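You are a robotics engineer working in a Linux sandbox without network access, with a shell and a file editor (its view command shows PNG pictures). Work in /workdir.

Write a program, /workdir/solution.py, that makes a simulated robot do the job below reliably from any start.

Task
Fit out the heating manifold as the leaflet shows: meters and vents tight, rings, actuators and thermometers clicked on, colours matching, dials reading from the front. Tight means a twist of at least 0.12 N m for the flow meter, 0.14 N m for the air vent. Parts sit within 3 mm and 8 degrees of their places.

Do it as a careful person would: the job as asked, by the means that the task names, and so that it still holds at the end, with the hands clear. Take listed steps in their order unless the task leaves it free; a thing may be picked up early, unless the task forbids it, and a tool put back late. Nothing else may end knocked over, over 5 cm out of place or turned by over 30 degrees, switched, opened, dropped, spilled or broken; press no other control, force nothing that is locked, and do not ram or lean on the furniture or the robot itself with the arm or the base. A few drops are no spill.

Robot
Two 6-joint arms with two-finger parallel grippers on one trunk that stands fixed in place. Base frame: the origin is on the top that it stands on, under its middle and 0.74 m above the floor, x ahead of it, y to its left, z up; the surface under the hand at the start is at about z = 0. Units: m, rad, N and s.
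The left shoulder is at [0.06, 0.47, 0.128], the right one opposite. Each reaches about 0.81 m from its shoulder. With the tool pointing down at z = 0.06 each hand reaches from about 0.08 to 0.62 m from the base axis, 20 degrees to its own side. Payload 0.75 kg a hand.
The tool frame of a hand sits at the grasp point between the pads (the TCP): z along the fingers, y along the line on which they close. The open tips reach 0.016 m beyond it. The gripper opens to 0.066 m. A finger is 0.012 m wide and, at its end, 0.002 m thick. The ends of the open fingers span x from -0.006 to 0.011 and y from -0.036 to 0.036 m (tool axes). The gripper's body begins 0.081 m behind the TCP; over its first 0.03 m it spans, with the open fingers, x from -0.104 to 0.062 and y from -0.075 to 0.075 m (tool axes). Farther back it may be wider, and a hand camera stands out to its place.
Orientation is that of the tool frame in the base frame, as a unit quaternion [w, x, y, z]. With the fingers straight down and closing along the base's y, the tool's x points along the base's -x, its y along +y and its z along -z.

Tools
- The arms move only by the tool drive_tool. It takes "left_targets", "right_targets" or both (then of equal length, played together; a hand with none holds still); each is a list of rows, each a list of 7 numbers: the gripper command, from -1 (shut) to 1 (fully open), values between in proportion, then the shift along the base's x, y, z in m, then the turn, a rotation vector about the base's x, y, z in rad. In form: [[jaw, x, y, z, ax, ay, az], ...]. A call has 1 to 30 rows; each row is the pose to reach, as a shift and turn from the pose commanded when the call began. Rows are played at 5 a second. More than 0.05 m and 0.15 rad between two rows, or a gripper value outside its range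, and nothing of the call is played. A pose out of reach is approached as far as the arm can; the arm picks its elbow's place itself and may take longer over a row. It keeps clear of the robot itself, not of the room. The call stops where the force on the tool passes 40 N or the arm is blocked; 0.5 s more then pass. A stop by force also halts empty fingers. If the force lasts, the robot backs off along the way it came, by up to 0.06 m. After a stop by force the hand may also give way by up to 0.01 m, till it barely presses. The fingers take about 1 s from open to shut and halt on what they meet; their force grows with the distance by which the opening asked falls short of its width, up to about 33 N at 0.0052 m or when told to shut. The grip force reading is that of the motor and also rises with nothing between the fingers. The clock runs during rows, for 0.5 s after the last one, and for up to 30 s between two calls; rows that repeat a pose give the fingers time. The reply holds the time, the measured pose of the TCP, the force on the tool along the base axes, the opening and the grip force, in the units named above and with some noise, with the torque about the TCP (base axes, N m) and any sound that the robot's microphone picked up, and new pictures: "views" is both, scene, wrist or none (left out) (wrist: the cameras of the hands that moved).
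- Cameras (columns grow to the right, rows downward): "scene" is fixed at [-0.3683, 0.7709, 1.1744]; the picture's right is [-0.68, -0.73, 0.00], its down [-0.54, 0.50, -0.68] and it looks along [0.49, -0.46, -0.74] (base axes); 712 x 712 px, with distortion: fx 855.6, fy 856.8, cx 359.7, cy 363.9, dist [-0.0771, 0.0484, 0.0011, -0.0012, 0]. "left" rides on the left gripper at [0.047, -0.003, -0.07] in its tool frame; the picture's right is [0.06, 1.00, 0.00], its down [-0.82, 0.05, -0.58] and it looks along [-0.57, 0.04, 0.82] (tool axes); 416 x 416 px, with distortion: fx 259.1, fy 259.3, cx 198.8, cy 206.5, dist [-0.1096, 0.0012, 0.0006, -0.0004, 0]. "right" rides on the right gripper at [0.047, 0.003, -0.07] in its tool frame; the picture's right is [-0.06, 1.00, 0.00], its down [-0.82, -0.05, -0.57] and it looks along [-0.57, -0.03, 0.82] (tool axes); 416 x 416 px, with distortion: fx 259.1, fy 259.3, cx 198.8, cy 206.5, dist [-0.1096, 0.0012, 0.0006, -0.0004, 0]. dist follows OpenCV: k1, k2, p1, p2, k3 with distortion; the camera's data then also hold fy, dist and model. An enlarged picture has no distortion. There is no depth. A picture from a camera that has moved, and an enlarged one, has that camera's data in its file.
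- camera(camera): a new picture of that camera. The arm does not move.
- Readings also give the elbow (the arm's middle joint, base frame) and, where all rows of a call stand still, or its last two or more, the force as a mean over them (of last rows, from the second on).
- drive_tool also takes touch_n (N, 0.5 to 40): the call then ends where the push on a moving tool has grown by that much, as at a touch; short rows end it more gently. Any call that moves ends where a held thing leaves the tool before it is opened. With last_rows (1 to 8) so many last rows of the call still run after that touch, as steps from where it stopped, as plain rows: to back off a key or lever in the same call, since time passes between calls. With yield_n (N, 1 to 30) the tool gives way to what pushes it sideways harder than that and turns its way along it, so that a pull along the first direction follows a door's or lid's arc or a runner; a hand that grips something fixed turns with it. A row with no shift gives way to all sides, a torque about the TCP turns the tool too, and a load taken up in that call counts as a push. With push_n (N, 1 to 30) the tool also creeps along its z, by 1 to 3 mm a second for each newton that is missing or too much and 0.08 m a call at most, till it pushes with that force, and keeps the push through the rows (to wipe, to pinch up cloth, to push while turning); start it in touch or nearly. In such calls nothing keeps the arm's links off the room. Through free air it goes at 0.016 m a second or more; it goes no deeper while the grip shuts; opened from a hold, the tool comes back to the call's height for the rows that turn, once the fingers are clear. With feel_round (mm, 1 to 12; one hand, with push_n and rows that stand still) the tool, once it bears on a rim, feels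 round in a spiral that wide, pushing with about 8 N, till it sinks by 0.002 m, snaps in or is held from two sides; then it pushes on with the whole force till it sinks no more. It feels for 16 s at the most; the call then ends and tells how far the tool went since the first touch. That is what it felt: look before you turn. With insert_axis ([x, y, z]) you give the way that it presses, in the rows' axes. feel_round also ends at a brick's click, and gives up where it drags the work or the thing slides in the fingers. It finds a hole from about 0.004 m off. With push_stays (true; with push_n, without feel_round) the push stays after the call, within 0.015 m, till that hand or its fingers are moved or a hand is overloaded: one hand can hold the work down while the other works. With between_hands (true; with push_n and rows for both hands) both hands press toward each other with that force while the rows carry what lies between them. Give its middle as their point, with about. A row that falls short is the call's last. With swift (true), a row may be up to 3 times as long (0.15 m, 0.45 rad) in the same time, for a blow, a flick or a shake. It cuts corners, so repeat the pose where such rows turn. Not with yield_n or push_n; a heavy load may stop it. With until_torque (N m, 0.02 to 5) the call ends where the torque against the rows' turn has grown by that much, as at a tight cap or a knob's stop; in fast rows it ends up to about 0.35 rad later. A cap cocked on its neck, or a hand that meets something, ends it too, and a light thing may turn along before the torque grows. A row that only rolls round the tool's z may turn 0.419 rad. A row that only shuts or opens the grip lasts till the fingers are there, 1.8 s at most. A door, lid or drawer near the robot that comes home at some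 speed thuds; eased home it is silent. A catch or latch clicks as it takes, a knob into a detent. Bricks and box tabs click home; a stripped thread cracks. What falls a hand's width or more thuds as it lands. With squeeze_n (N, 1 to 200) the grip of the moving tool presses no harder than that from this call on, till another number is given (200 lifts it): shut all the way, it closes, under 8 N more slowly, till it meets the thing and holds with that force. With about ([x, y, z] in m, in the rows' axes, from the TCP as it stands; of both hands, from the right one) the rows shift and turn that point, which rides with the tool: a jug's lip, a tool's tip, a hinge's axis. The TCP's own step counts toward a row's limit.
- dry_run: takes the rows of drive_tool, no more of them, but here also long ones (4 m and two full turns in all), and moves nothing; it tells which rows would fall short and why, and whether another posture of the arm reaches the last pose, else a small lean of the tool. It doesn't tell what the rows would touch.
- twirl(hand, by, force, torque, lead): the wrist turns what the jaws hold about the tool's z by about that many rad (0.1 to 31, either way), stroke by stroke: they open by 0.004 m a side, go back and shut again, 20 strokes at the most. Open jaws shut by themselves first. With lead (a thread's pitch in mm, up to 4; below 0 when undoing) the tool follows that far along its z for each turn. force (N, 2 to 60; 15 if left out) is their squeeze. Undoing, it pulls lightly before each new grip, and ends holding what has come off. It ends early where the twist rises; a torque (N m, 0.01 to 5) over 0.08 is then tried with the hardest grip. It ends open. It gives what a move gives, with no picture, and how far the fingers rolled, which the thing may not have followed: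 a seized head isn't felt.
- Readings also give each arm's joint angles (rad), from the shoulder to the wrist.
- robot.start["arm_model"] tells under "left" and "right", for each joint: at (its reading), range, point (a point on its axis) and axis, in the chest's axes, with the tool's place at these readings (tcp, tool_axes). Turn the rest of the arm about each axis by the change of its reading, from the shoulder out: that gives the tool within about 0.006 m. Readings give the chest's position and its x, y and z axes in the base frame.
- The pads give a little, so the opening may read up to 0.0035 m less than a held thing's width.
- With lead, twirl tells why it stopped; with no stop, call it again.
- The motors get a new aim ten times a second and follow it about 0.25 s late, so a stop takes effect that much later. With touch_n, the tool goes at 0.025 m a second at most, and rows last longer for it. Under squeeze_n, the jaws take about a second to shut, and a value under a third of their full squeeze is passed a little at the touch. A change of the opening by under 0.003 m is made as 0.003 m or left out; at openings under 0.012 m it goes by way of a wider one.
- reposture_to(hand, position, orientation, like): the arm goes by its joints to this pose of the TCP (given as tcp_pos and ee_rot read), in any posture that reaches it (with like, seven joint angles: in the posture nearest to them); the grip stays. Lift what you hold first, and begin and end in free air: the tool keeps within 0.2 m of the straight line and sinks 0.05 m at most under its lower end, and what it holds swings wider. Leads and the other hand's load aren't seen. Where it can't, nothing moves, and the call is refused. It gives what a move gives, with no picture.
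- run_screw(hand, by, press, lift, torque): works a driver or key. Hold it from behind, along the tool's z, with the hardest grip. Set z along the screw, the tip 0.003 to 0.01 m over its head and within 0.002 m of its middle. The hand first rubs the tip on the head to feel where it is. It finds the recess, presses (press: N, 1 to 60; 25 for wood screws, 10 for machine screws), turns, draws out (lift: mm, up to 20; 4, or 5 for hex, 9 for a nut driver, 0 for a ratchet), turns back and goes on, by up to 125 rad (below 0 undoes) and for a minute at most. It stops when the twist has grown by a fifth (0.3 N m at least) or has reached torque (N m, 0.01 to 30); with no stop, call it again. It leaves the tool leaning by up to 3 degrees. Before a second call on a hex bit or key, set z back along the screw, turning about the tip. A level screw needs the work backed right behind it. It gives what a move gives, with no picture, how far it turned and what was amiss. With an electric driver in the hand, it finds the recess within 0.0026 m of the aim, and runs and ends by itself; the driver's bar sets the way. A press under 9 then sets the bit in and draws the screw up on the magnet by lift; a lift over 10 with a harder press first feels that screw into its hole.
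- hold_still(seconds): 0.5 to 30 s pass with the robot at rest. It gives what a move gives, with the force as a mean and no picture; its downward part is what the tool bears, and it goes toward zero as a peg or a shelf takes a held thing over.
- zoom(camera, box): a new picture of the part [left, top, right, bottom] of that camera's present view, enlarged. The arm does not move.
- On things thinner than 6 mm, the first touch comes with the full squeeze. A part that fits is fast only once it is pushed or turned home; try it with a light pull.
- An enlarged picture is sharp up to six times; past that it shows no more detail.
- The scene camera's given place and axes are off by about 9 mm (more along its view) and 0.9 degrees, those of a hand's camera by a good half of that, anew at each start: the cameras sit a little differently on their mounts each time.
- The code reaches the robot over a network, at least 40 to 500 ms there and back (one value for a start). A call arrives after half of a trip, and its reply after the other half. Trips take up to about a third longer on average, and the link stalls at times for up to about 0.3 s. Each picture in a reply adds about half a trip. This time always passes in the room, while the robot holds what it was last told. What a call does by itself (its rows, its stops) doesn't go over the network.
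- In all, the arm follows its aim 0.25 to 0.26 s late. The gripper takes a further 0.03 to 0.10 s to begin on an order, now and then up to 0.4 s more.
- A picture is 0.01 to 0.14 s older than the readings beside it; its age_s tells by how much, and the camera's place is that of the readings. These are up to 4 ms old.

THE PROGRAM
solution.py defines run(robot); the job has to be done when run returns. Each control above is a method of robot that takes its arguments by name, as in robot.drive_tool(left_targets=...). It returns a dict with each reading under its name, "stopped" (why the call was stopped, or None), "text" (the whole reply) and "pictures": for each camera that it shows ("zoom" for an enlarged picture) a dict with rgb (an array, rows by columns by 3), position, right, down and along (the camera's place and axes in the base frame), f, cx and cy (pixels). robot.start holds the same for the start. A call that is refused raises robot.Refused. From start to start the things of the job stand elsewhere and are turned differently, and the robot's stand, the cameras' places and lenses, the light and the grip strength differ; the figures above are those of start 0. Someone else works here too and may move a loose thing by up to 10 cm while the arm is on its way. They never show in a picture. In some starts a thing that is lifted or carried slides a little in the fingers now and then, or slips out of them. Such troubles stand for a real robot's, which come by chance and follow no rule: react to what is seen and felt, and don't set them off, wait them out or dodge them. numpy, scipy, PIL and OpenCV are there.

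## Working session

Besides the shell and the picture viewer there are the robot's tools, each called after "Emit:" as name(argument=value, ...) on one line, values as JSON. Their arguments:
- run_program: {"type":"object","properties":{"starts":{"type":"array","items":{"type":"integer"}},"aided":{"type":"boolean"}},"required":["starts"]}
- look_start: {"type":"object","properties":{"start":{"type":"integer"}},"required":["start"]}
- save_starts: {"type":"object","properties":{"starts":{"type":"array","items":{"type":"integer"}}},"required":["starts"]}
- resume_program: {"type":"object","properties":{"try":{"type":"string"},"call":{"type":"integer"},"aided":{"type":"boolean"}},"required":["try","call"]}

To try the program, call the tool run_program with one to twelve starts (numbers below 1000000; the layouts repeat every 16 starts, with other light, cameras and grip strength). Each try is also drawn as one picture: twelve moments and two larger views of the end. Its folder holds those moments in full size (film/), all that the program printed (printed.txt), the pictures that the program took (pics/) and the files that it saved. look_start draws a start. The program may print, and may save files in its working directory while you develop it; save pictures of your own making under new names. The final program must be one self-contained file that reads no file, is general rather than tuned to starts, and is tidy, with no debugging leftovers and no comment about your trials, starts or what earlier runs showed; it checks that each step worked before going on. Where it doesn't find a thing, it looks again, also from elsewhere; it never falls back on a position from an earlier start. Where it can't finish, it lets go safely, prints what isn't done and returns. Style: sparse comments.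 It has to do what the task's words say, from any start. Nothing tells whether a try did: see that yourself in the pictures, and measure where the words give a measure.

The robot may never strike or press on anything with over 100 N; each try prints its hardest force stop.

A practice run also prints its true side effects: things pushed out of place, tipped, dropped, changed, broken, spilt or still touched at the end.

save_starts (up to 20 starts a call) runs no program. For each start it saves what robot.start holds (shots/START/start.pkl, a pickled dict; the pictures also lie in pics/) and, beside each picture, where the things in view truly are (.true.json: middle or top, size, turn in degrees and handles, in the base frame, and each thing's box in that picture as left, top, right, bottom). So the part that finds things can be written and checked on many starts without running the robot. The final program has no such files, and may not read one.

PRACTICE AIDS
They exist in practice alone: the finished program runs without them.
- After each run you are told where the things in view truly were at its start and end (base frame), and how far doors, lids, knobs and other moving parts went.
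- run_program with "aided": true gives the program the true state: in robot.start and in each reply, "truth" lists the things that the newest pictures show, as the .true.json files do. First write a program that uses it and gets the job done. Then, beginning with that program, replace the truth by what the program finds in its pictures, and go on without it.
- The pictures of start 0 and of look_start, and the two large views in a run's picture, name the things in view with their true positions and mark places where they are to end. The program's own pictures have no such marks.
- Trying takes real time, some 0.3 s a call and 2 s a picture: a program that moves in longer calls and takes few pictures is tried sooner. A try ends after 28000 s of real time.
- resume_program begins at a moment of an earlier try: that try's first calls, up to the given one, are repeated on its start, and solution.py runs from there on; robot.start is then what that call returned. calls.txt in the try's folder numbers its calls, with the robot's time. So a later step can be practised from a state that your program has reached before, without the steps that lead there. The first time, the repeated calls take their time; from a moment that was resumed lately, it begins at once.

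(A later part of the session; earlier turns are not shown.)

View /workdir/runs/059_start8039/film.png

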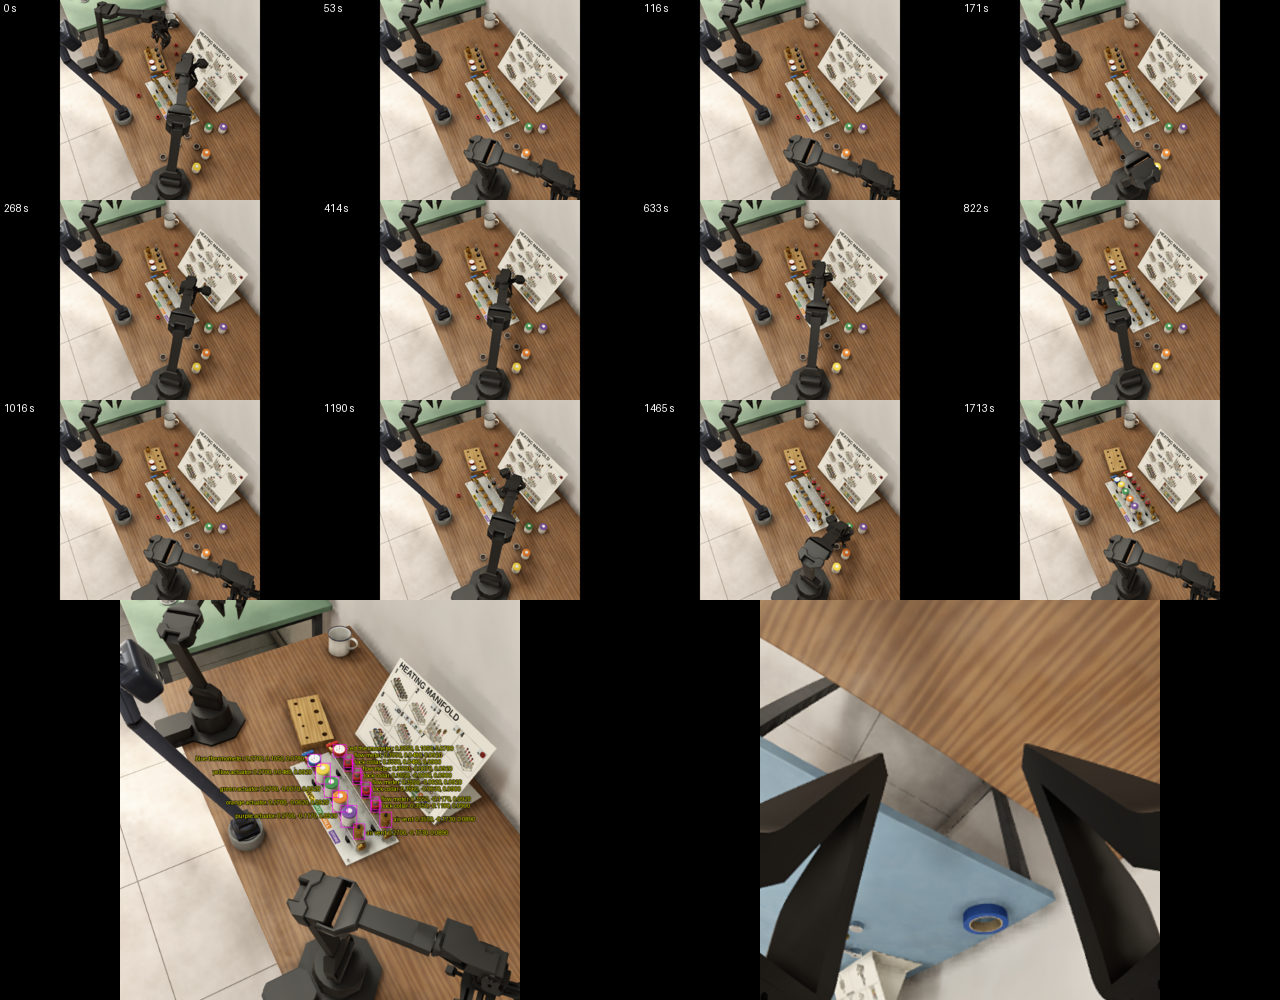

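```bash
cd /workdir && cat src/e_world.py
```

```text
# ---------------------------------------------------------------- what is where

class Thing:
    def __init__(self, kind, pose):
        self.kind, self.pose = kind, pose
        self.range = np.inf
        self.site = None
        self.held = False
        self.dial_read = False

    @property
    def body(self):
        return self.kind.solids, self.pose

    @property
    def middle(self):
        return self.pose(EZ * self.kind.height / 2)

    @property
    def upright(self):
        return self.pose.axis[2] > 0.97

    @property
    def loose(self):
        return self.site is None and not self.held

    def overlaps(self, other):
        return norm(self.middle - other.middle) < 0.4 * (self.kind.width + other.kind.width)


class Site:
    """The place of a part; under is the site that carries it, and stops are where it was set down on its way."""

    def __init__(self, kind, name, manifold, x, y, under=None):
        self.kind, self.name, self.under = kind, f"{kind.name} {name}", under
        self.pose = manifold * Pose([x * MM, y * MM, kind.seat])
        self.thing = None
        self.clicked = self.done = False
        self.mishaps = 0
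        self.stops = []

    @property
    def gap(self):
        """How far its thing stands above the seat."""
        return self.thing.pose.p[2] - self.kind.seat

    def askew(self, pose):
        """By how much a dial in this pose is turned from the way it has to read."""
        return wrap(pose.yaw - self.pose.yaw) if self.kind.dial else 0.0


def locate(view, parts, others, starts, shift, turn, doubt=0.012):
    """The best fit and pose of some bodies that stand together on the table, from several starts."""
    results = []
    for x, y, yaw in starts:
        pose = Pose([x, y, 0], rot(EZ * yaw))
        for wide in (True, False):
            bodies = [(solids, pose * at) for solids, at in parts] + others
            play = freedom([shift, shift, 0], [0, 0, turn]) if wide else freedom(0.007, [doubt, doubt, 0.03])
            fit = Fit(view, bodies, range(len(parts)), pose.p, play, 4 if wide else 3)
            fit.search((12, 8, 5), 3000) if wide else fit.search((8, 4), 600).refine()
            pose = fit.motion() * pose
        results.append((fit, pose))
    return max(results, key=lambda result: result[0].count * result[0].share)


def borne_out(fit, gain):
    """Whether edges and colours together show a thing; the clearer its edges, the less its colours count."""
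    if fit.count >= 60:
        return gain > np.interp(fit.share, [0.42, 0.5, 0.6, 0.7], [3, 2, 1.4, -0.3])
    return fit.count >= 18 and fit.share > 0.6 and gain > np.interp(fit.share, [0.8, 0.95], [1.4, 1])


def flat(view, pose):
    """The pose on the table that looks the same from this view."""
    return Pose(view.on_level(view.project(pose.p), 0), rot(EZ * pose.yaw))


def dial_angle(view, pose, others):
    """How far the top of a dial's scale is turned from the x axis of its pose, or None if it can't be read."""
    angles, radii = np.meshgrid(np.radians(np.arange(360)), np.arange(4, 16, 0.5))
    x, y = radii * np.cos(angles), radii * np.sin(angles)
    points = pose(np.stack([x, y, 33.8 + 0 * x], -1) * MM)
    uv, distance = view.project(points), np.linalg.norm(points - view.pose.p, axis=-1)
    clear = view.free(uv) & (cast(others, view.pose.p, view.rays(uv).reshape(-1, 3))[0].reshape(x.shape) > distance)

    def spectrum(ink, weight):
        total, count = (ndimage.gaussian_filter1d(a, 25, mode="wrap") for a in (ink * weight, weight + 1e-6))
        return np.fft.rfft(unit((ink - total / count) * weight * np.sqrt(radii)))

    wanted = spectrum(ndimage.map_coordinates(DIAL_PRINT, [180 - 10 * x, 180 - 10 * y], order=1), np.ones(x.shape))
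    matches = []
    for shift in itertools.product(np.arange(-2, 3) * 0.5 * MM, repeat=2):
        ink = -np.log(view.sample(view.project(points + pose.R[:, :2] @ shift)).min(-1) + 10)
        matches.append(np.fft.irfft(spectrum(ink, clear) * wanted.conj()).sum(0))
    match = np.max(matches, 0)
    best = wrap(angles[0, match.argmax()])
    rival = match[np.abs(wrap(angles[0] - best)) > 0.3].max()
    return best if match.max() > max(0.55, 1.25 * rival) else None


class World:
    """The furniture and the parts, in a frame that is tied to the manifold as the scene camera first saw it."""

    def __init__(self):
        self.solids = manifold_solids()
        self.manifold = self.easel = self.tray = None
        self.easel_proof = 0
        self.robot = []
        self.things, self.sites, self.present = [], [], []
        self.lost = {kind: [] for kind in KINDS}
        # Poses of a hand that went wrong, and things that could not be had, while working on the present site.
        self.shunned, self.letdowns = [], []

    def furniture(self):
        pieces = [(self.solids, self.manifold), (EASEL, self.easel), (TRAY, self.tray)]
        return [piece for piece in pieces if piece[1] is not None]

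    def bodies(self, but=()):
        return self.furniture() + [thing.body for thing in self.things if thing not in but]

    def loose(self, kind):
        return [thing for thing in self.things if thing.kind is kind and thing.loose]

    def missing(self, kind):
        return max(kind.count - sum(thing.kind is kind for thing in self.things), 0)

    def lose(self, thing):
        self.things.remove(thing)
        self.lost[thing.kind].append(thing.middle)
        if thing.site:
            thing.site.thing, thing.site.clicked, thing.site.done = None, False, False

    def adopt(self, site):
        """Whether a loose thing already stands on the site; it then counts as put there."""
        for thing in self.loose(site.kind):
            centred = norm((thing.pose.p - site.pose.p)[:2]) < 0.003
            if thing.upright and centred and thing.pose.p[2] < site.kind.entered + 0.002:
                site.thing, thing.site = thing, site
                return True
        return False

    # ---- furniture

    def find_furniture(self, view, doubt):
        """Looks for the manifold and what stands round it; doubt is how far off the camera's axes may be."""
        dark = ndimage.binary_opening(view.rgb.max(2) < 0.55 * np.median(view.rgb.max(2)), iterations=5)
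        view.blocked = ndimage.binary_dilation(dark, iterations=3)
        starts = [(0.3, y, 0) for y in (-0.2, -0.08, 0.04, 0.16, 0.28)]
        fit, pose = locate(view, [(self.solids, Pose())], [], starts, 0.06, 0.2, doubt)
        if fit.count > 110 and fit.share > 0.52:
            self.manifold = self.manifold or flat(view, pose)
            view.pose = self.manifold * pose.inv() * view.pose
            self.find_easel(view, [])
            self.find_tray(view)

    def find_easel(self, view, hand):
        starts = [(*self.manifold([0.16, y, 0])[:2], self.manifold.yaw + turn)
                  for y in (-0.08, 0, 0.08) for turn in (-0.25, 0, 0.25)]
        fit, pose = locate(view, [(EASEL, Pose())], self.furniture()[:1] + hand, starts, 0.05, 0.12)
        if fit.count * fit.share >= self.easel_proof:
            self.easel, self.easel_proof = flat(view, pose), fit.count * fit.share

    def find_tray(self, view):
        stock = [THERMOMETERS["blue"], THERMOMETERS["red"], VENT, VENT] + [METER] * 4
        parts = [(TRAY, Pose())] + [(kind.solids, Pose(slot + EZ * (TRAY_TOP - kind.stem)))
                                    for kind, slot in zip(stock, SLOTS)]
        starts = [(x, y, yaw) for x in (0.27, 0.41) for y in (0.22, 0.33, 0.44, 0.55, 0.66) for yaw in (-0.3, 0.3)
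                  if view.free(view.project([x, y, TRAY_TOP]))]
        if starts:
            fit, pose = locate(view, parts, self.furniture(), starts, 0.04, 0.2)
            if fit.count > 150 and fit.share > 0.6:
                self.tray = flat(view, pose)

    def refit(self, view, hand, index, doubt):
        """The pose of a piece of furniture, corrected by a picture if it shows enough of it."""
        pose = self.furniture()[index][1]
        fit = Fit(view, self.bodies() + hand, [index], pose.p, freedom([doubt, doubt, 0], [0, 0, 6 * doubt]), 4)
        fit.search((7, 4), 600).refine()
        return fit.motion() * pose if fit.count > 60 and fit.share > 0.6 else pose

    def read_labels(self, views):
        """The colour of each station's label."""
        misfit = np.zeros((len(STATIONS), len(ROOMS)))
        for view in views:
            for row, y in zip(misfit, STATIONS):
                spots = [(x, y + dy, 4.2) for x in (-92, -89, -82, -79) for dy in range(-20, 21, 4)]
                patch = Patch(view, [(self.solids, self.manifold)], view.project(self.manifold(np.array(spots) * MM)))
                row += patch.misfit[patch.seen][:, [STUFF.index(colour) for colour in ROOMS]].sum(0)
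        rooms = [ROOMS[k] for k in linear_sum_assignment(misfit)[1]]
        self.solids = manifold_solids(rooms)
        return rooms

    def lay_out(self, rooms):
        """The sites in the leaflet's order."""
        def site(kind, name, x, y, under=None):
            self.sites.append(Site(kind, name, self.manifold, x, y, under))
            return self.sites[-1]

        stations = list(zip(rooms, STATIONS))
        meters = [(room, y, site(METER, "for " + room, ROW, y)) for room, y in stations[::-1]]
        site(VENT, "on the supply bar", ROW, VENT_Y)
        site(VENT, "on the return bar", -ROW, VENT_Y)
        for room, y, meter in meters:
            site(COLLAR, "for " + room, ROW, y, meter)
        rings = [(room, y, site(RING, "for " + room, -ROW, y)) for room, y in stations]
        for room, y, ring in rings:
            site(ACTUATORS[room], "on its valve", -ROW, y, ring)
        site(THERMOMETERS["red"], "on the supply bar", ROW, WELL_Y)
        site(THERMOMETERS["blue"], "on the return bar", -ROW, WELL_Y)

    def levels(self, p):
        """The heights on which a thing may rest over this point."""
        x, y, _ = self.manifold.inv()(p) / MM
        if self.tray and TRAY[0].distance(self.tray.inv()([[p[0], p[1], 0.01]]))[0] < 0:
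            return [TRAY_TOP]
        for solids, pose, margin in [(EASEL_BULK, self.easel, 0)] + [(*body, 0.02) for body in self.robot]:
            if solids[0].distance(pose.inv()([[p[0], p[1], 0.002]]))[0] < margin:
                return []
        if -97.5 < x < 77.5 and -180 < y < 210:
            return [4 * MM] + [58 * MM] * bool(abs(x) < 65)
        return [0.0]

    # ---- parts

    def judge(self, view, others, thing):
        """The pose of a resting thing that fits the picture, near to the one that it has; else None."""
        kind, middle, pose = thing.kind, thing.middle, thing.pose
        patch = patch_around(view, others, middle, kind.radius + 0.004)
        for play in (freedom([0.004, 0.004, 0.0004], [0, 0, 0 if abs(pose.axis[2]) > 0.999 else 0.15]),
                     freedom(0.004, 0.15)):
            near, far = (Fit(view, [(kind.solids, pose)] + others, [0], middle, play, 2.5) for _ in range(2))
            fit = max(near.refine(), far.search((7, 4), 500).refine(), key=lambda fit: fit.count)
            pose = fit.motion() * pose
            _, gain, in_sight = patch.gain((kind.solids, pose))
            if in_sight > 0.6 and borne_out(fit, gain):
                return pose
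            if gain < -0.3 or norm(middle - view.pose.p) > 0.2:
                break
        return None

    def survey(self, view, hand):
        """Drops the loose things that are gone, measures those seen better than before, and adds the new ones."""
        if self.tray is None:
            self.find_tray(view)
        elif view.inside(view.project(self.tray.p), 40) and norm(view.pose.p - self.tray.p) < SIGHT:
            self.tray = self.refit(view, hand, 2, 0.003)
        doubted, guesses, self.present = [], [], []
        for thing in list(self.things):
            distance = norm(thing.middle - view.pose.p)
            if thing.loose and distance < min(SIGHT, 2.5 * thing.range) and in_view(view, thing.middle):
                patch = patch_around(view, self.bodies([thing]) + hand, thing.middle, thing.kind.radius)
                total, gain, in_sight = patch.gain(thing.body)
                if in_sight > 0.7 and gain < -0.7:
                    self.lose(thing)
                elif in_sight > 0.6 and (distance < 0.85 * thing.range or gain < 1.2):
                    doubted.append(thing)
                    guesses.append((1.1 * total, Thing(thing.kind, thing.pose)))
        guesses += self.guesses(view, self.bodies(doubted) + hand)
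        for _, guess in sorted(guesses, key=lambda guess: -guess[0] * (1.3 if guess[1].upright else 1)):
            carriers = [site.under.thing for site in self.sites if site.under and site.kind is guess.kind]
            replaced = [thing for thing in self.things if guess.overlaps(thing) and thing not in carriers]
            given_up = sum(thing.kind is guess.kind and guess.overlaps(thing) for thing in self.letdowns) > 1
            if all(thing in doubted for thing in replaced) and not given_up:
                pose = self.judge(view, self.bodies(replaced) + hand, guess)
                if pose is not None:
                    thing = self.replace(replaced, guess.kind, pose)
                    thing.range = norm(thing.middle - view.pose.p)
                    doubted = [other for other in doubted if other not in replaced]
                    self.present.append(thing)
        for thing in self.present:
            if thing.kind.dial and thing.pose.axis[2] > 0.5 and thing.range < 0.3:
                self.read_dial(view, thing, hand)

    def replace(self, things, kind, pose):
        """Puts a thing in the place of some others; one of its kind among them is taken to be the same."""
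        thing = next((thing for thing in things if thing.kind is kind), Thing(kind, pose))
        thing.pose = Pose(pose.p, rot(swing(thing.pose.axis, pose.axis)) @ thing.pose.R)
        self.things = [other for other in self.things if other not in things] + [thing]
        return thing

    def check_site(self, view, site, hand):
        """Whether the site's thing is there; measures how high it stands and how its dial is turned."""
        thing, kind = site.thing, site.kind
        others = self.bodies([thing]) + hand
        pose = Pose([*site.pose.p[:2], kind.seat if site.clicked else thing.pose.p[2]], thing.pose.R)
        play = freedom([0.0004, 0.0004, 0.0004 if site.clicked else 0.003], [0.01, 0.01, 0])
        fit = Fit(view, [(kind.solids, pose)] + others, [0], pose.p, play, 2.5).search((4,), 300).refine()
        fitted = fit.motion() * pose
        good = fit.count >= 15 and fit.share > 0.55 and norm((fitted.p - pose.p)[:2]) < 0.002
        thing.pose = Pose([*pose.p[:2], fitted.p[2]], pose.R) if good else pose
        if kind.dial:
            self.read_dial(view, thing, hand)
        gain = patch_around(view, others, thing.middle, kind.radius).gain(thing.body)[1]
        return gain > (np.interp(fit.count * fit.share, [45, 90], [-0.3, -1.3]) if good or site.clicked else 0.7)

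    def read_dial(self, view, thing, hand):
        angle = dial_angle(view, thing.pose, self.bodies([thing]) + hand)
        if angle is not None:
            thing.pose, thing.dial_read = thing.pose * Pose(R=rot(EZ * angle)), True
        return angle

    def guesses(self, view, bodies):
        """Things that would account for patches of colour that the bodies do not explain, each with its score."""
        kinds = [kind for kind in KINDS if self.missing(kind) or self.loose(kind)]
        grid = np.stack(np.meshgrid(*(np.arange(0, n, 2) for n in view.size)), -1)
        whole = Patch(view, bodies, grid.reshape(-1, 2), 4)
        shape = grid.shape[:2]
        expected = whole.stuff.reshape(shape)
        usual = np.min([np.where(ndimage.binary_dilation(expected == stuff, iterations=2).ravel(),
                                 whole.misfit[:, stuff], np.inf) for stuff in np.unique(expected)], 0)
        floor = view.on_level(grid, 0.02).reshape(-1, 3)
        leaflet = ndimage.binary_dilation(whole.owner.reshape(shape) == 1, iterations=3).ravel()
        near = (np.linalg.norm(floor - view.pose.p, axis=1) < SIGHT) & ~leaflet
        guesses = []
        marks = [(kind, *mark) for kind in kinds for mark in kind.marks[:2 if self.lost[kind] else 1]]
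        for kind, stuff, height in marks:
            marked = near & (whole.misfit[:, stuff] < np.minimum(usual - 1, 0))
            labels, count = ndimage.label(ndimage.binary_closing(marked.reshape(shape), iterations=2))
            sizes = np.bincount(labels.ravel() * marked, minlength=count + 1)
            for label in np.argsort(-sizes[1:])[:8] + 1:
                if sizes[label] < 7:
                    break
                uv = grid.reshape(-1, 2)[(labels.ravel() == label) & marked].mean(0)
                across = kind.width * view.f[0] / 2 / norm(view.on_level(uv, 0.03) - view.pose.p)
                if 0.06 * across ** 2 < sizes[label] < 4 * across ** 2:
                    guesses += self.postures(view, bodies, kind, uv, stuff, height)
        stands = [Thing(site.kind, Pose([*site.pose.p[:2], site.kind.entered])) for site in self.sites
                  if site.thing is None and self.lost[site.kind] and (site.under is None or site.under.done)]
        stands += [Thing(kind, self.tray * Pose(slot + EZ * (TRAY_TOP - kind.stem)))
                   for kind in kinds if kind.stem and self.tray for slot in SLOTS]
        for thing in stands:
            if self.missing(thing.kind) and in_view(view, thing.middle) and norm(thing.middle - view.pose.p) < SIGHT:
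                total, gain, _ = whole.gain(thing.body)
                guesses += [(1.2 * total, thing)] * bool(gain > 0)
        return guesses

    def postures(self, view, bodies, kind, uv, stuff, height):
        """The likeliest ways in which a thing rests whose mark shows at this pixel."""
        patch = patch_around(view, bodies, view.on_level(uv, 0.03), 1.6 * kind.radius, 44)
        guesses, dropped = [], any(p[2] > 0.06 for p in self.lost[kind])
        for level in (0.0, TRAY_TOP) + (4 * MM, 58 * MM) * dropped:
            # A ring does not stay on its edge on top of a bar.
            for tilt in [0] if kind is RING and level > TRAY_TOP else kind.tilts:
                options = []
                for yaw in np.arange(16) * np.pi / 8 if 0.1 < tilt < 3 else [0]:
                    R = rot(EZ * yaw) @ rot(EY * tilt)
                    z = kind.resting(R, level) - kind.stem * (tilt == 0 and level == TRAY_TOP)
                    mark = view.on_level(uv, z + R[2, 2] * height)
                    thing = Thing(kind, Pose(mark - R[:, 2] * height, R))
                    if level not in self.levels(thing.middle):
                        continue
                    shown = patch.rays[cast([thing.body], patch.eye, patch.rays)[1] == stuff]
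                    if len(shown):
                        thing.pose.p += mark - view.on_level(view.project(patch.eye + shown.mean(0)), mark[2])
                        total, gain, in_sight = patch.gain(thing.body)
                        options += [(total, thing)] * bool(gain > 0.4 and in_sight > 0.6)
                guesses += sorted(options, key=lambda option: -option[0])[:1]
        return guesses


SIGHT = 0.42


def in_view(view, point):
    off = point - view.pose.p
    return off @ view.pose.axis > 0.6 * norm(off) and view.inside(view.project(point), 8)
```

```bash
cd /workdir && cat src/g_job.py
```

```text
# ---------------------------------------------------------------- the job

# Yaw of the hand against its arm, tilt, and distance of the pictures by which an arm is calibrated.
STUDIES = [(0, 0, 0.34), (0.7, -0.1, 0.3), (1.3, -0.35, 0.28), (0, 0.3, 0.36), (-0.7, -0.2, 0.28),
           (-1.3, -0.35, 0.28), (0, -0.3, 0.26)]
PROOF = 30
TIGHT = 0.23
ASKEW = 0.07
PROUD = 2.5 * MM
# Sideways offsets of the tries at a hole.
TRIES = np.array([(0, 0), (0, 0), (1.5, 0), (-1.2, 0.9), (0.5, -1.4), (0.5, 1.4), (-1.2, -0.9)]) * MM


class Job:
    def __init__(self, robot):
        self.robot = robot
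        self.arms = [Arm(robot, name) for name in ("left", "right")]
        self.active = None
        self.world = World()
        self.trying = []

    def run(self):
        try:
            self.prepare()
        except (Mishap, self.robot.Refused) as trouble:
            print("Nothing is fitted:", trouble)
            return
        for site in self.world.sites * 2:
            if not site.done and (site.under is None or site.under.done):
                self.fit(site)
            if all(other.done for other in self.world.sites if other.kind is site.kind):
                self.world.things = [thing for thing in self.world.things if thing.kind is not site.kind or thing.site]
        self.finish()

    def finish(self):
        self.attempt(self.park, self.active) or self.attempt(self.park, self.active)
        for site in self.world.sites:
            if not site.done:
                print("Not done:", site.name)

    def attempt(self, step, *arguments):
        """Whether a step went well; if not, the hand draws back and the pose that it was trying is shunned."""
        self.trying = []
        try:
            step(*arguments)
            return True
        except (Mishap, self.robot.Refused) as trouble:
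            print("Trying again after:", trouble)
        self.world.shunned += self.trying
        try:
            self.recover(self.active)
        except (Mishap, self.robot.Refused) as trouble:
            print("Could not draw back:", trouble)
        return False

    def recover(self, arm):
        arm.bear(arm.pose)
        if arm.held and not self.grips(arm, arm.held.kind):
            arm.held.pose = arm.pose * arm.hold
            self.world.lose(arm.held)
            arm.held = None
        if not arm.held and arm.jaw < -0.99 and arm.width > 0.004:
            arm.grip(arm.width + PLAY)
        rise = np.clip(0.17 - arm.pose.p[2], 0.005, 0.05)
        aside = 0.02 * (rise < 0.02 and arm.near_trunk(arm.pose))
        arm.follow([arm.pose.moved((aside, 0, rise))], 0.01, bearing=True)
        arm.anchor()

    # ---- getting about and looking

    def travel(self, arm, goal, opening=None):
        if self.active not in (None, arm):
            self.park(self.active)
        self.active = arm
        arm.follow(route(self.world, arm, goal, max(arm.width, opening or 0)), jaw=opening)

    def rest_pose(self, arm, azimuth=0.85):
        azimuth *= np.sign(arm.shoulder[1])
        return hand_pose(arm.shoulder * (1, 1, 0) + rot(EZ * azimuth) @ (0.27, 0, 0.25), azimuth)

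    def park(self, arm):
        self.travel(arm, self.rest_pose(arm))

    def look(self, arm, site=None):
        view = arm.look()
        if arm.held:
            arm.held.pose = arm.pose * arm.hold
        arm.sight(view, self.world.bodies() + arm.fingers(), [0], focus=site and site.pose.p + EZ * 0.015)
        if arm.held:
            self.check_hold(arm, view)
        self.world.survey(view, arm.fingers())
        return view

    def prepare(self):
        world = self.world
        for arm in self.arms:
            arm.anchor()
            azimuth = heading(arm.pose.p - arm.shoulder) * np.sign(arm.shoulder[1])
            arm.follow([self.rest_pose(arm, azimuth), self.rest_pose(arm)], jaw=OPEN)
        self.find_furniture()
        views = [(view, arm.fingers(arm.true_pose(view.q))) for arm in self.arms[::-1] for view in self.study(arm)]
        world.robot = [(TRUNK, Pose(np.mean([arm.shoulder - arm.chain.shoulder for arm in self.arms], 0) * (1, 1, 0)))]
        world.robot += [(ARM_BASE, Pose(arm.shoulder * (1, 1, 0))) for arm in self.arms]
        world.lay_out(world.read_labels([view for view, _ in views]))
        for view, hand in views * (world.easel_proof <= PROOF):
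            world.find_easel(view, hand)
        for view, hand in views:
            world.easel = world.refit(view, hand, 1, 0.007)
            world.survey(view, hand)
        self.search(KINDS)

    def find_furniture(self):
        """Tries the scene camera with the arms in various places, then the hands' cameras."""
        world = self.world
        for azimuth in (1.5, 0.2, 0.85):
            world.find_furniture(View(self.robot.camera(camera="scene")["pictures"]["scene"]), 0.012)
            if world.easel_proof > PROOF:
                break
            for arm in self.arms:
                arm.follow([self.rest_pose(arm, azimuth)])
        for arm in self.arms:
            if world.manifold is None:
                arm.follow([self.rest_pose(arm, -0.95).moved(EZ * 0.05)])
                world.find_furniture(arm.look(), 0.05)
                arm.follow([self.rest_pose(arm)])
        if world.manifold is None:
            raise Mishap("the manifold was not found")

    def study(self, arm):
        """Calibrates an arm by pictures of its fingers and of the manifold."""
        world, room = self.world, Room(self.world)
        for aside in (0.06, 0.0, 0.12):
            target = world.manifold([-0.02, aside * np.sign(arm.shoulder[1]), 0.04])
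            views = []
            arm.forget()
            for turn, tilt, distance in STUDIES:
                pose = hand_pose(target, heading(target - arm.shoulder) + turn, tilt)
                pose.p -= pose.R @ arm.mount([0, -0.25 * distance, distance])
                pose.p[2] = max(pose.p[2], 0.18)
                margin = 0.03 if views else 0.07
                while norm((pose.p - arm.shoulder)[:2]) > 0.28 and not (
                        arm.reaches(pose, 0.02) and room.shares(pose(hand_skin(OPEN)), margin).min() > 0.99):
                    pose.p -= 0.01 * unit((pose.p - arm.shoulder) * (1, 1, 0))
                if not self.attempt(self.travel, arm, pose, OPEN):
                    continue
                view = arm.look()
                if arm.sight(view, world.furniture() + arm.fingers(), [0]):
                    views.append(view)
            if len(views) >= 5 and arm.sight_fingers(views):
                for view in views:
                    view.pose = arm.camera_model(view.q)[0]
                return views
        raise Mishap(f"the {arm.name} hand's camera does not make out the manifold and the fingers")

    def search(self, kinds, looks=36):
        """Looks from one place after another until no thing of these kinds is missing."""
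        world = self.world
        grid = np.stack(np.meshgrid(np.arange(-0.05, 0.66, 0.025), np.arange(-0.85, 0.9, 0.025), 0), -1).reshape(-1, 3)
        points = np.array([p + EZ * (level + 0.012) for p in grid for level in world.levels(p)])
        weights = np.exp(-np.sum(((points - world.manifold.p) / (0.3, 0.55, 1)) ** 2, 1))
        if any(kind.stem and world.missing(kind) for kind in kinds):
            weights[np.isclose(points[:, 2], TRAY_TOP + 0.012)] *= 12
        for lost in [lost for kind in kinds if world.missing(kind) for lost in world.lost[kind]]:
            distances = np.linalg.norm((points - lost)[:, :2], axis=1)
            weights += 20 * np.exp(-(distances / 0.11) ** 2) + np.exp(-(distances / 0.3) ** 2)
        for _ in range(looks):
            if not any(world.missing(kind) for kind in kinds):
                return
            arm, tool, left = lookout(world, self.arms, self.active, points, weights)
            weights *= left
            if self.attempt(self.travel, arm, tool, OPEN):
                self.look(arm)

    # ---- one part

    def fit(self, site):
        site.mishaps, site.stops, self.world.shunned, self.world.letdowns = 0, [], [], []
        for _ in range(40):
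            step = self.deliver if self.active.held else self.fasten if site.thing else self.fetch
            site.mishaps += not self.attempt(step, site)
            if site.done or site.mishaps > 11:
                break
        for _ in range(3):
            if self.active.held:
                self.attempt(self.deliver, site, True)

    def grips(self, arm, kind):
        return arm.jaw < -0.99 and -0.005 < arm.width - kind.width < 0.003

    def hover(self, tool, thing):
        top, up = thing.pose(thing.kind.corners)[:, 2].max(), EZ - tool.R[2, 1] * tool.R[:, 1]
        return tool.moved(up / up[2] * max(top + 0.014 - tool(hand_skin(0))[:, 2].min(), 0.025))

    def give_up(self, thing):
        self.world.letdowns.append(thing)
        if thing in self.world.things:
            self.world.lose(thing)

    def choose(self, site):
        """Cost, arm, grasp and thing to take next for a site."""
        things = self.world.loose(site.kind)
        things.sort(key=lambda thing: (not thing.upright, norm(thing.middle - site.pose.p)))
        plans, options = [Plan(self.world, self.arms, thing, site) for thing in things], []
        for direct, plan in itertools.product((True, False), plans):
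            options.append((*plan.best(plan.thing, plan.onto_site if direct else plan.onto_table), plan.thing))
            if cheapest(options)[0] < DETOUR * (max(len(site.stops), 1) if direct else 2):
                break
        return cheapest(options)

    def approach(self, arm, tool, thing, opening):
        """Looks at a thing from above; gives the hand's pose as that corrects it, or None if it no longer suits."""
        world = self.world
        before, thing.range, self.trying = thing.pose, np.inf, [tool]
        above, wide = self.hover(tool, thing), thing.kind.width + 2 * PLAY
        self.travel(arm, above, wide if Room(world, thing).cost(arm, above, wide) < np.inf else opening)
        self.look(arm)
        if thing not in world.present:
            self.give_up(thing)
            raise Mishap(f"the {thing.kind.name} is not where it was seen")
        change = thing.pose.minus(before)
        if norm(change[:3]) < 0.01 and norm(change[3:]) < 0.3:
            tool = Pose(thing.pose.p, rot(swing(before.axis, thing.pose.axis)) @ before.R) * before.inv() * tool
            if Room(world, thing).cost(arm, tool, opening) < np.inf and arm.permits(tool, opening):
                return tool
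            world.shunned.append(tool)
        return None

    def fetch(self, site):
        world, kind = self.world, site.kind
        if world.missing(kind):
            self.search([kind], 4 if world.loose(kind) else 36)
        if world.adopt(site):
            return
        cost, *choice = self.choose(site)
        if cost == np.inf:
            return self.dislodge(site)
        arm, grasp, thing = choice
        grasp = self.approach(arm, grasp, thing, kind.width + PLAY)
        if grasp is None or world.adopt(site):
            return
        arm.follow([self.hover(grasp, thing).moved(-0.008 * EZ), grasp.moved(0.006 * EZ)], 0.015, jaw=kind.width + PLAY)
        arm.settle(grasp.moved(0.005 * EZ), 0.002)
        self.close_on(arm, kind, grasp, 0.004)
        arm.held, arm.hold, thing.held, self.trying = thing, arm.pose.inv() * thing.pose, True, []
        arm.hold.p -= EY * arm.hold(EZ * kind.grip)[1]
        arm.follow([arm.pose.moved(EZ * (kind.stem + 0.012))], 0.01)

    def dislodge(self, site):
        """Pushes a thing out of a corner in which it can't be taken; failing that, gives it up."""
        world, things = self.world, self.world.loose(site.kind)
        cost, *choice = cheapest((*Plan(world, self.arms, thing, site).shove(Room(world)), thing) for thing in things)
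        if cost == np.inf:
            for thing in things:
                self.give_up(thing)
            site.mishaps += 0 if things else 5
            raise Mishap(f"no {site.kind.name} can be taken")
        arm, tool, way, thing = choice
        site.mishaps += 1
        tool = self.approach(arm, tool, thing, 0)
        if tool is not None:
            arm.grip(0)
            arm.follow([tool], 0.01)
            arm.follow([tool.moved(way)], 0.005)
            thing.pose, thing.range = thing.pose.moved(way), np.inf
            clear = tool.moved(way - 0.012 * unit(way))
            arm.follow([clear, self.hover(clear, thing)], 0.012)
            arm.grip(site.kind.width + PLAY)
            self.look(arm)

    def close_on(self, arm, kind, grasp, speed, opening=None):
        arm.follow([grasp], speed, opening)
        if arm.settle(grasp, 0.0011) > 0.0035:
            raise Mishap(f"the hand did not get to the {kind.name}")
        arm.grip(0)
        if not self.grips(arm, kind):
            raise Mishap(f"the fingers did not close on the {kind.name}")

    def check_hold(self, arm, view):
        """Measures how the thing lies in the fingers; it may have slid."""
        thing, tool = arm.held, arm.pose
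        thing.pose = tool * arm.hold
        bodies, pivot = [thing.body] + self.world.bodies([thing]) + arm.fingers(), tool(EZ * 0.01)
        snug = Fit(view, bodies, [0], pivot, freedom([0.0015, 0.0015, 0.0002], 0, thing.pose.R), 2.5).refine()
        slid = Fit(view, bodies, [0], pivot, freedom([0.004, 0.001, 0.004], [0.02, 0.12, 0], tool.R), 2.5)
        slid.search((7, 4), 800).refine()
        differs = (slid.motion() * thing.pose).minus(snug.motion() * thing.pose)
        fit = slid if slid.count > 1.3 * snug.count and (abs(differs[2]) > 0.002 or norm(differs[3:]) > 0.05) else snug
        if fit.count < 15 or fit.share < 0.4:
            return
        thing.pose = fit.motion() * thing.pose
        if thing.kind.dial:
            self.world.read_dial(view, thing, arm.fingers())
        arm.hold = tool.inv() * thing.pose

    def deliver(self, site, set_aside=False):
        arm = self.active
        thing, kind, hold = arm.held, arm.held.kind, arm.hold
        plan = Plan(self.world, self.arms, thing, site)
        cost, tool = NOWHERE if set_aside or kind is not site.kind else plan.onto_site(arm, hold)
        direct = cost < np.inf
        if not direct:
            cost, tool = plan.onto_table(arm, hold)
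            if cost == np.inf:
                cost, tool = plan.anywhere(arm, hold)
            if cost == np.inf:
                raise Mishap(f"there is no room to set the {kind.name} down")
        goal = tool * hold
        above = Pose([*goal.p[:2], kind.rim if direct else goal.p[2]], goal.R).moved(EZ * 0.016)
        self.trying = [tool]
        self.travel(arm, above * hold.inv())
        self.look(arm, site if direct else None)
        if not self.grips(arm, kind):
            raise Mishap(f"the {kind.name} has left the fingers")
        change = arm.hold.minus(hold)
        if norm(change[:3]) > 0.005 or norm(change[3:]) > 0.12:
            return
        if direct:
            self.insert(arm, site, goal)
        else:
            site.stops.append(goal.p)
            self.set_down(arm, goal)

    def align(self, arm, pose, tolerance):
        """Brings the origin of the held thing to a pose just short of where it will touch."""
        tool = pose * arm.hold.inv()
        arm.follow([tool], 0.008)
        arm.settle(tool, tolerance, arm.hold.p)

    def let_go(self, arm, pose):
        thing = arm.held
        arm.bear(arm.pose)
        arm.grip(thing.kind.width + PLAY)
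        thing.pose, thing.held, thing.range, arm.held = Pose(pose.p, rot(rotvec(pose.R))), False, np.inf, None
        return thing

    def set_down(self, arm, goal):
        self.align(arm, goal.moved(EZ * 0.003), 0.0015)
        arm.follow([goal.moved(EZ * -0.001) * arm.hold.inv()], 0.003, bearing=True)
        arm.bear(goal * arm.hold.inv(), 2)
        rests = arm.pose * arm.hold
        thing = self.let_go(arm, Pose([*rests.p[:2], goal.p[2]], goal.R))
        arm.follow([self.hover(arm.pose, thing)], 0.012)
        self.look(arm)

    def insert(self, arm, site, goal):
        kind = site.kind

        def tool_at(z):
            return Pose([*(goal.p[:2] + offset), z], goal.R) * arm.hold.inv()

        def height():
            return (arm.pose * arm.hold).p[2]

        arm.sounds, first = "", max(kind.entered, kind.rim - 0.009)
        for offset in TRIES:
            self.align(arm, tool_at(kind.rim + 0.003) * arm.hold, 0.0009)
            arm.follow([tool_at(first)], 0.003, bearing=True)
            arm.bear(tool_at(first), 3)
            if height() < (kind.rim + first) / 2:
                break
            arm.bear(arm.pose)
            arm.follow([arm.pose.moved(EZ * 0.007)], 0.008)
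        else:
            raise Mishap(f"the {kind.name} caught on the rim")
        if kind.entered < first:
            arm.follow([tool_at(kind.entered)], 0.006, bearing=True)
            arm.bear(tool_at(kind.entered), 4)
            if height() > kind.entered + 0.004:
                raise Mishap(f"the {kind.name} stuck on its way")
        if kind.press and (not kind.dial or arm.held.dial_read and abs(site.askew(arm.pose * arm.hold)) < ASKEW):
            self.press(arm, (12, 22, 30))
        site.thing = self.let_go(arm, Pose([*goal.p[:2], height()], goal.R))
        site.thing.site, site.clicked = site, "snap" in arm.sounds
        self.leave(arm, site)

    def press(self, arm, forces):
        pose = arm.pose.moved(EZ * -0.002)
        for force in forces:
            if "snap" not in arm.sounds:
                arm.bear(Pose([*pose.p[:2], min(pose.p[2], arm.pose.p[2] - 0.002)], pose.R), force)

    def inspect(self, arm, site):
        """Checks that the site's thing is there, if need be from higher up too, and measures how high it stands."""
        if self.world.check_site(self.look(arm, site), site, arm.fingers()):
            return
        arm.follow([self.hover(arm.pose, site.thing)], 0.012)
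        view = self.look(arm, site)
        if not self.world.check_site(view, site, arm.fingers()):
            self.world.lose(site.thing)
            self.world.survey(view, arm.fingers())
            raise Mishap(f"the {site.name} is not in its place")

    def fasten(self, site):
        kind = site.kind
        if kind.threaded:
            self.screw(site)
        if kind.dial:
            self.turn_dial(site)
        if kind.press and not site.clicked:
            self.press_on_top(site)
            if kind.dial:
                self.turn_dial(site)
        if site.gap > PROUD and not site.clicked:
            self.check_height(site)
        site.done = True

    def check_height(self, site):
        """Measures again with the hand upright, whose camera then sees the thing from the side."""
        arm, first, last = self.turner(site)
        above = self.hover(site_grasp(arm, site, (first + last) / 2), site.thing)
        self.travel(arm, above, site.kind.width + TURNING_PLAY)
        self.inspect(arm, site)
        if site.gap > PROUD:
            site.thing.site = site.thing = None
            raise Mishap(f"the {site.name} stands too high")

    def press_on_top(self, site):
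        kind, thing = site.kind, site.thing
        room = Room(self.world, thing)
        options = []
        for arm, yaw, tilt in itertools.product(self.arms, YAWS, (0, 0.2, -0.2)):
            tool = hand_pose(thing.pose(EZ * kind.top), yaw, tilt)
            tool.p -= tool.R @ (3.6 * MM - 5 * MM * np.sign(tilt), 0, TIP)
            options.append((room.cost(arm, tool, kind.press) + 3 * abs(tilt) + (arm is not self.active), arm, tool))
        cost, arm, tool = cheapest(options)
        if cost == np.inf:
            raise Mishap(f"the {site.name} cannot be reached")
        self.trying = [tool]
        self.travel(arm, tool.moved(EZ * 0.018), kind.press)
        self.look(arm, site)
        arm.sounds = ""
        arm.follow([tool.moved(EZ * 0.003)], 0.008)
        arm.settle(tool.moved(EZ * 0.0025), 0.0008)
        arm.follow([tool.moved(EZ * -0.001)], 0.003, bearing=True)
        self.press(arm, (15, 28, 34, 39, 44))
        site.clicked = "snap" in arm.sounds
        arm.bear(arm.pose)
        arm.follow([tool.moved(EZ * 0.02)], 0.01)
        arm.grip(kind.width + PLAY)
        self.inspect(arm, site)
        if not site.clicked and (site.mishaps < 2 or site.gap > 0.001):
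            raise Mishap(f"the {site.name} did not click")

    def turner(self, site):
        """The arm that turns a site's thing best, and the ends of its stroke."""
        angles, arm = max(((rolls(self.world, arm, site), arm) for arm in self.arms),
                          key=lambda option: len(option[0]) - 20 * norm(option[1].shoulder - site.pose.p))
        if len(angles) < 3:
            raise Mishap(f"the {site.name} cannot be turned")
        return arm, angles[0], angles[-1]

    def take_hold(self, arm, site, angle):
        """Grips the thing on a site from above, after a look at it."""
        grasp = site_grasp(arm, site, angle)
        if norm((grasp.p - arm.pose.p)[:2]) > 0.004 or norm(grasp.minus(arm.pose)[3:]) > 0.3 or arm.jaw < -0.99:
            self.travel(arm, self.hover(grasp, site.thing), site.kind.width + TURNING_PLAY)
        self.inspect(arm, site)
        self.close_on(arm, site.kind, site_grasp(arm, site, angle), 0.012, site.kind.width + TURNING_PLAY)

    def leave(self, arm, site):
        arm.follow([self.hover(arm.pose, site.thing)], 0.012)
        self.inspect(arm, site)

    def turn_dial(self, site):
        for _ in range(5):
            if site.thing.dial_read and abs(site.askew(site.thing.pose)) < ASKEW:
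                return
            arm, first, last = self.turner(site)
            by = np.clip(site.askew(site.thing.pose), last - first, first - last)
            self.take_hold(arm, site, (first + last + by) / 2)
            arm.roll(by)
            arm.grip(site.kind.width + TURNING_PLAY)
            site.thing.pose, site.thing.dial_read = site.thing.pose.moved(0, -EZ * by), False
            self.leave(arm, site)
        raise Mishap(f"the {site.name} does not read from the front")

    def screw(self, site):
        arm, first, last = self.turner(site)
        idle, twists = [0.12], [0.1 * bool(site.mishaps)]
        for _ in range(int(60 / (first - last))):
            self.take_hold(arm, site, first)
            arm.bear(arm.pose.moved(EZ * -0.001), 3)
            rolled, gap = 0, site.gap
            while rolled < first - last - 0.2 and twists[-1] < TIGHT:
                by = 0.08 if max(twists[-2:]) > 0.07 else 0.2 if gap < 0.0008 else 0.41
                reading = arm.roll(by)
                twists.append(reading - np.median(idle))
                idle += [reading] * bool(twists[-1] < 0.07)
                rolled, gap = rolled + by, gap - by / (2 * np.pi) * PITCH
            arm.bear(arm.pose)
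            arm.grip(site.kind.width + TURNING_PLAY)
            if twists[-1] >= TIGHT:
                self.leave(arm, site)
                if min(gap, site.gap) > 0.0016 and site.mishaps < 4:
                    raise Mishap(f"the {site.name} binds before it is home")
                return
            arm.roll(-rolled)
        raise Mishap(f"the {site.name} does not get tight")


def run(robot):
    Job(robot).run()
```

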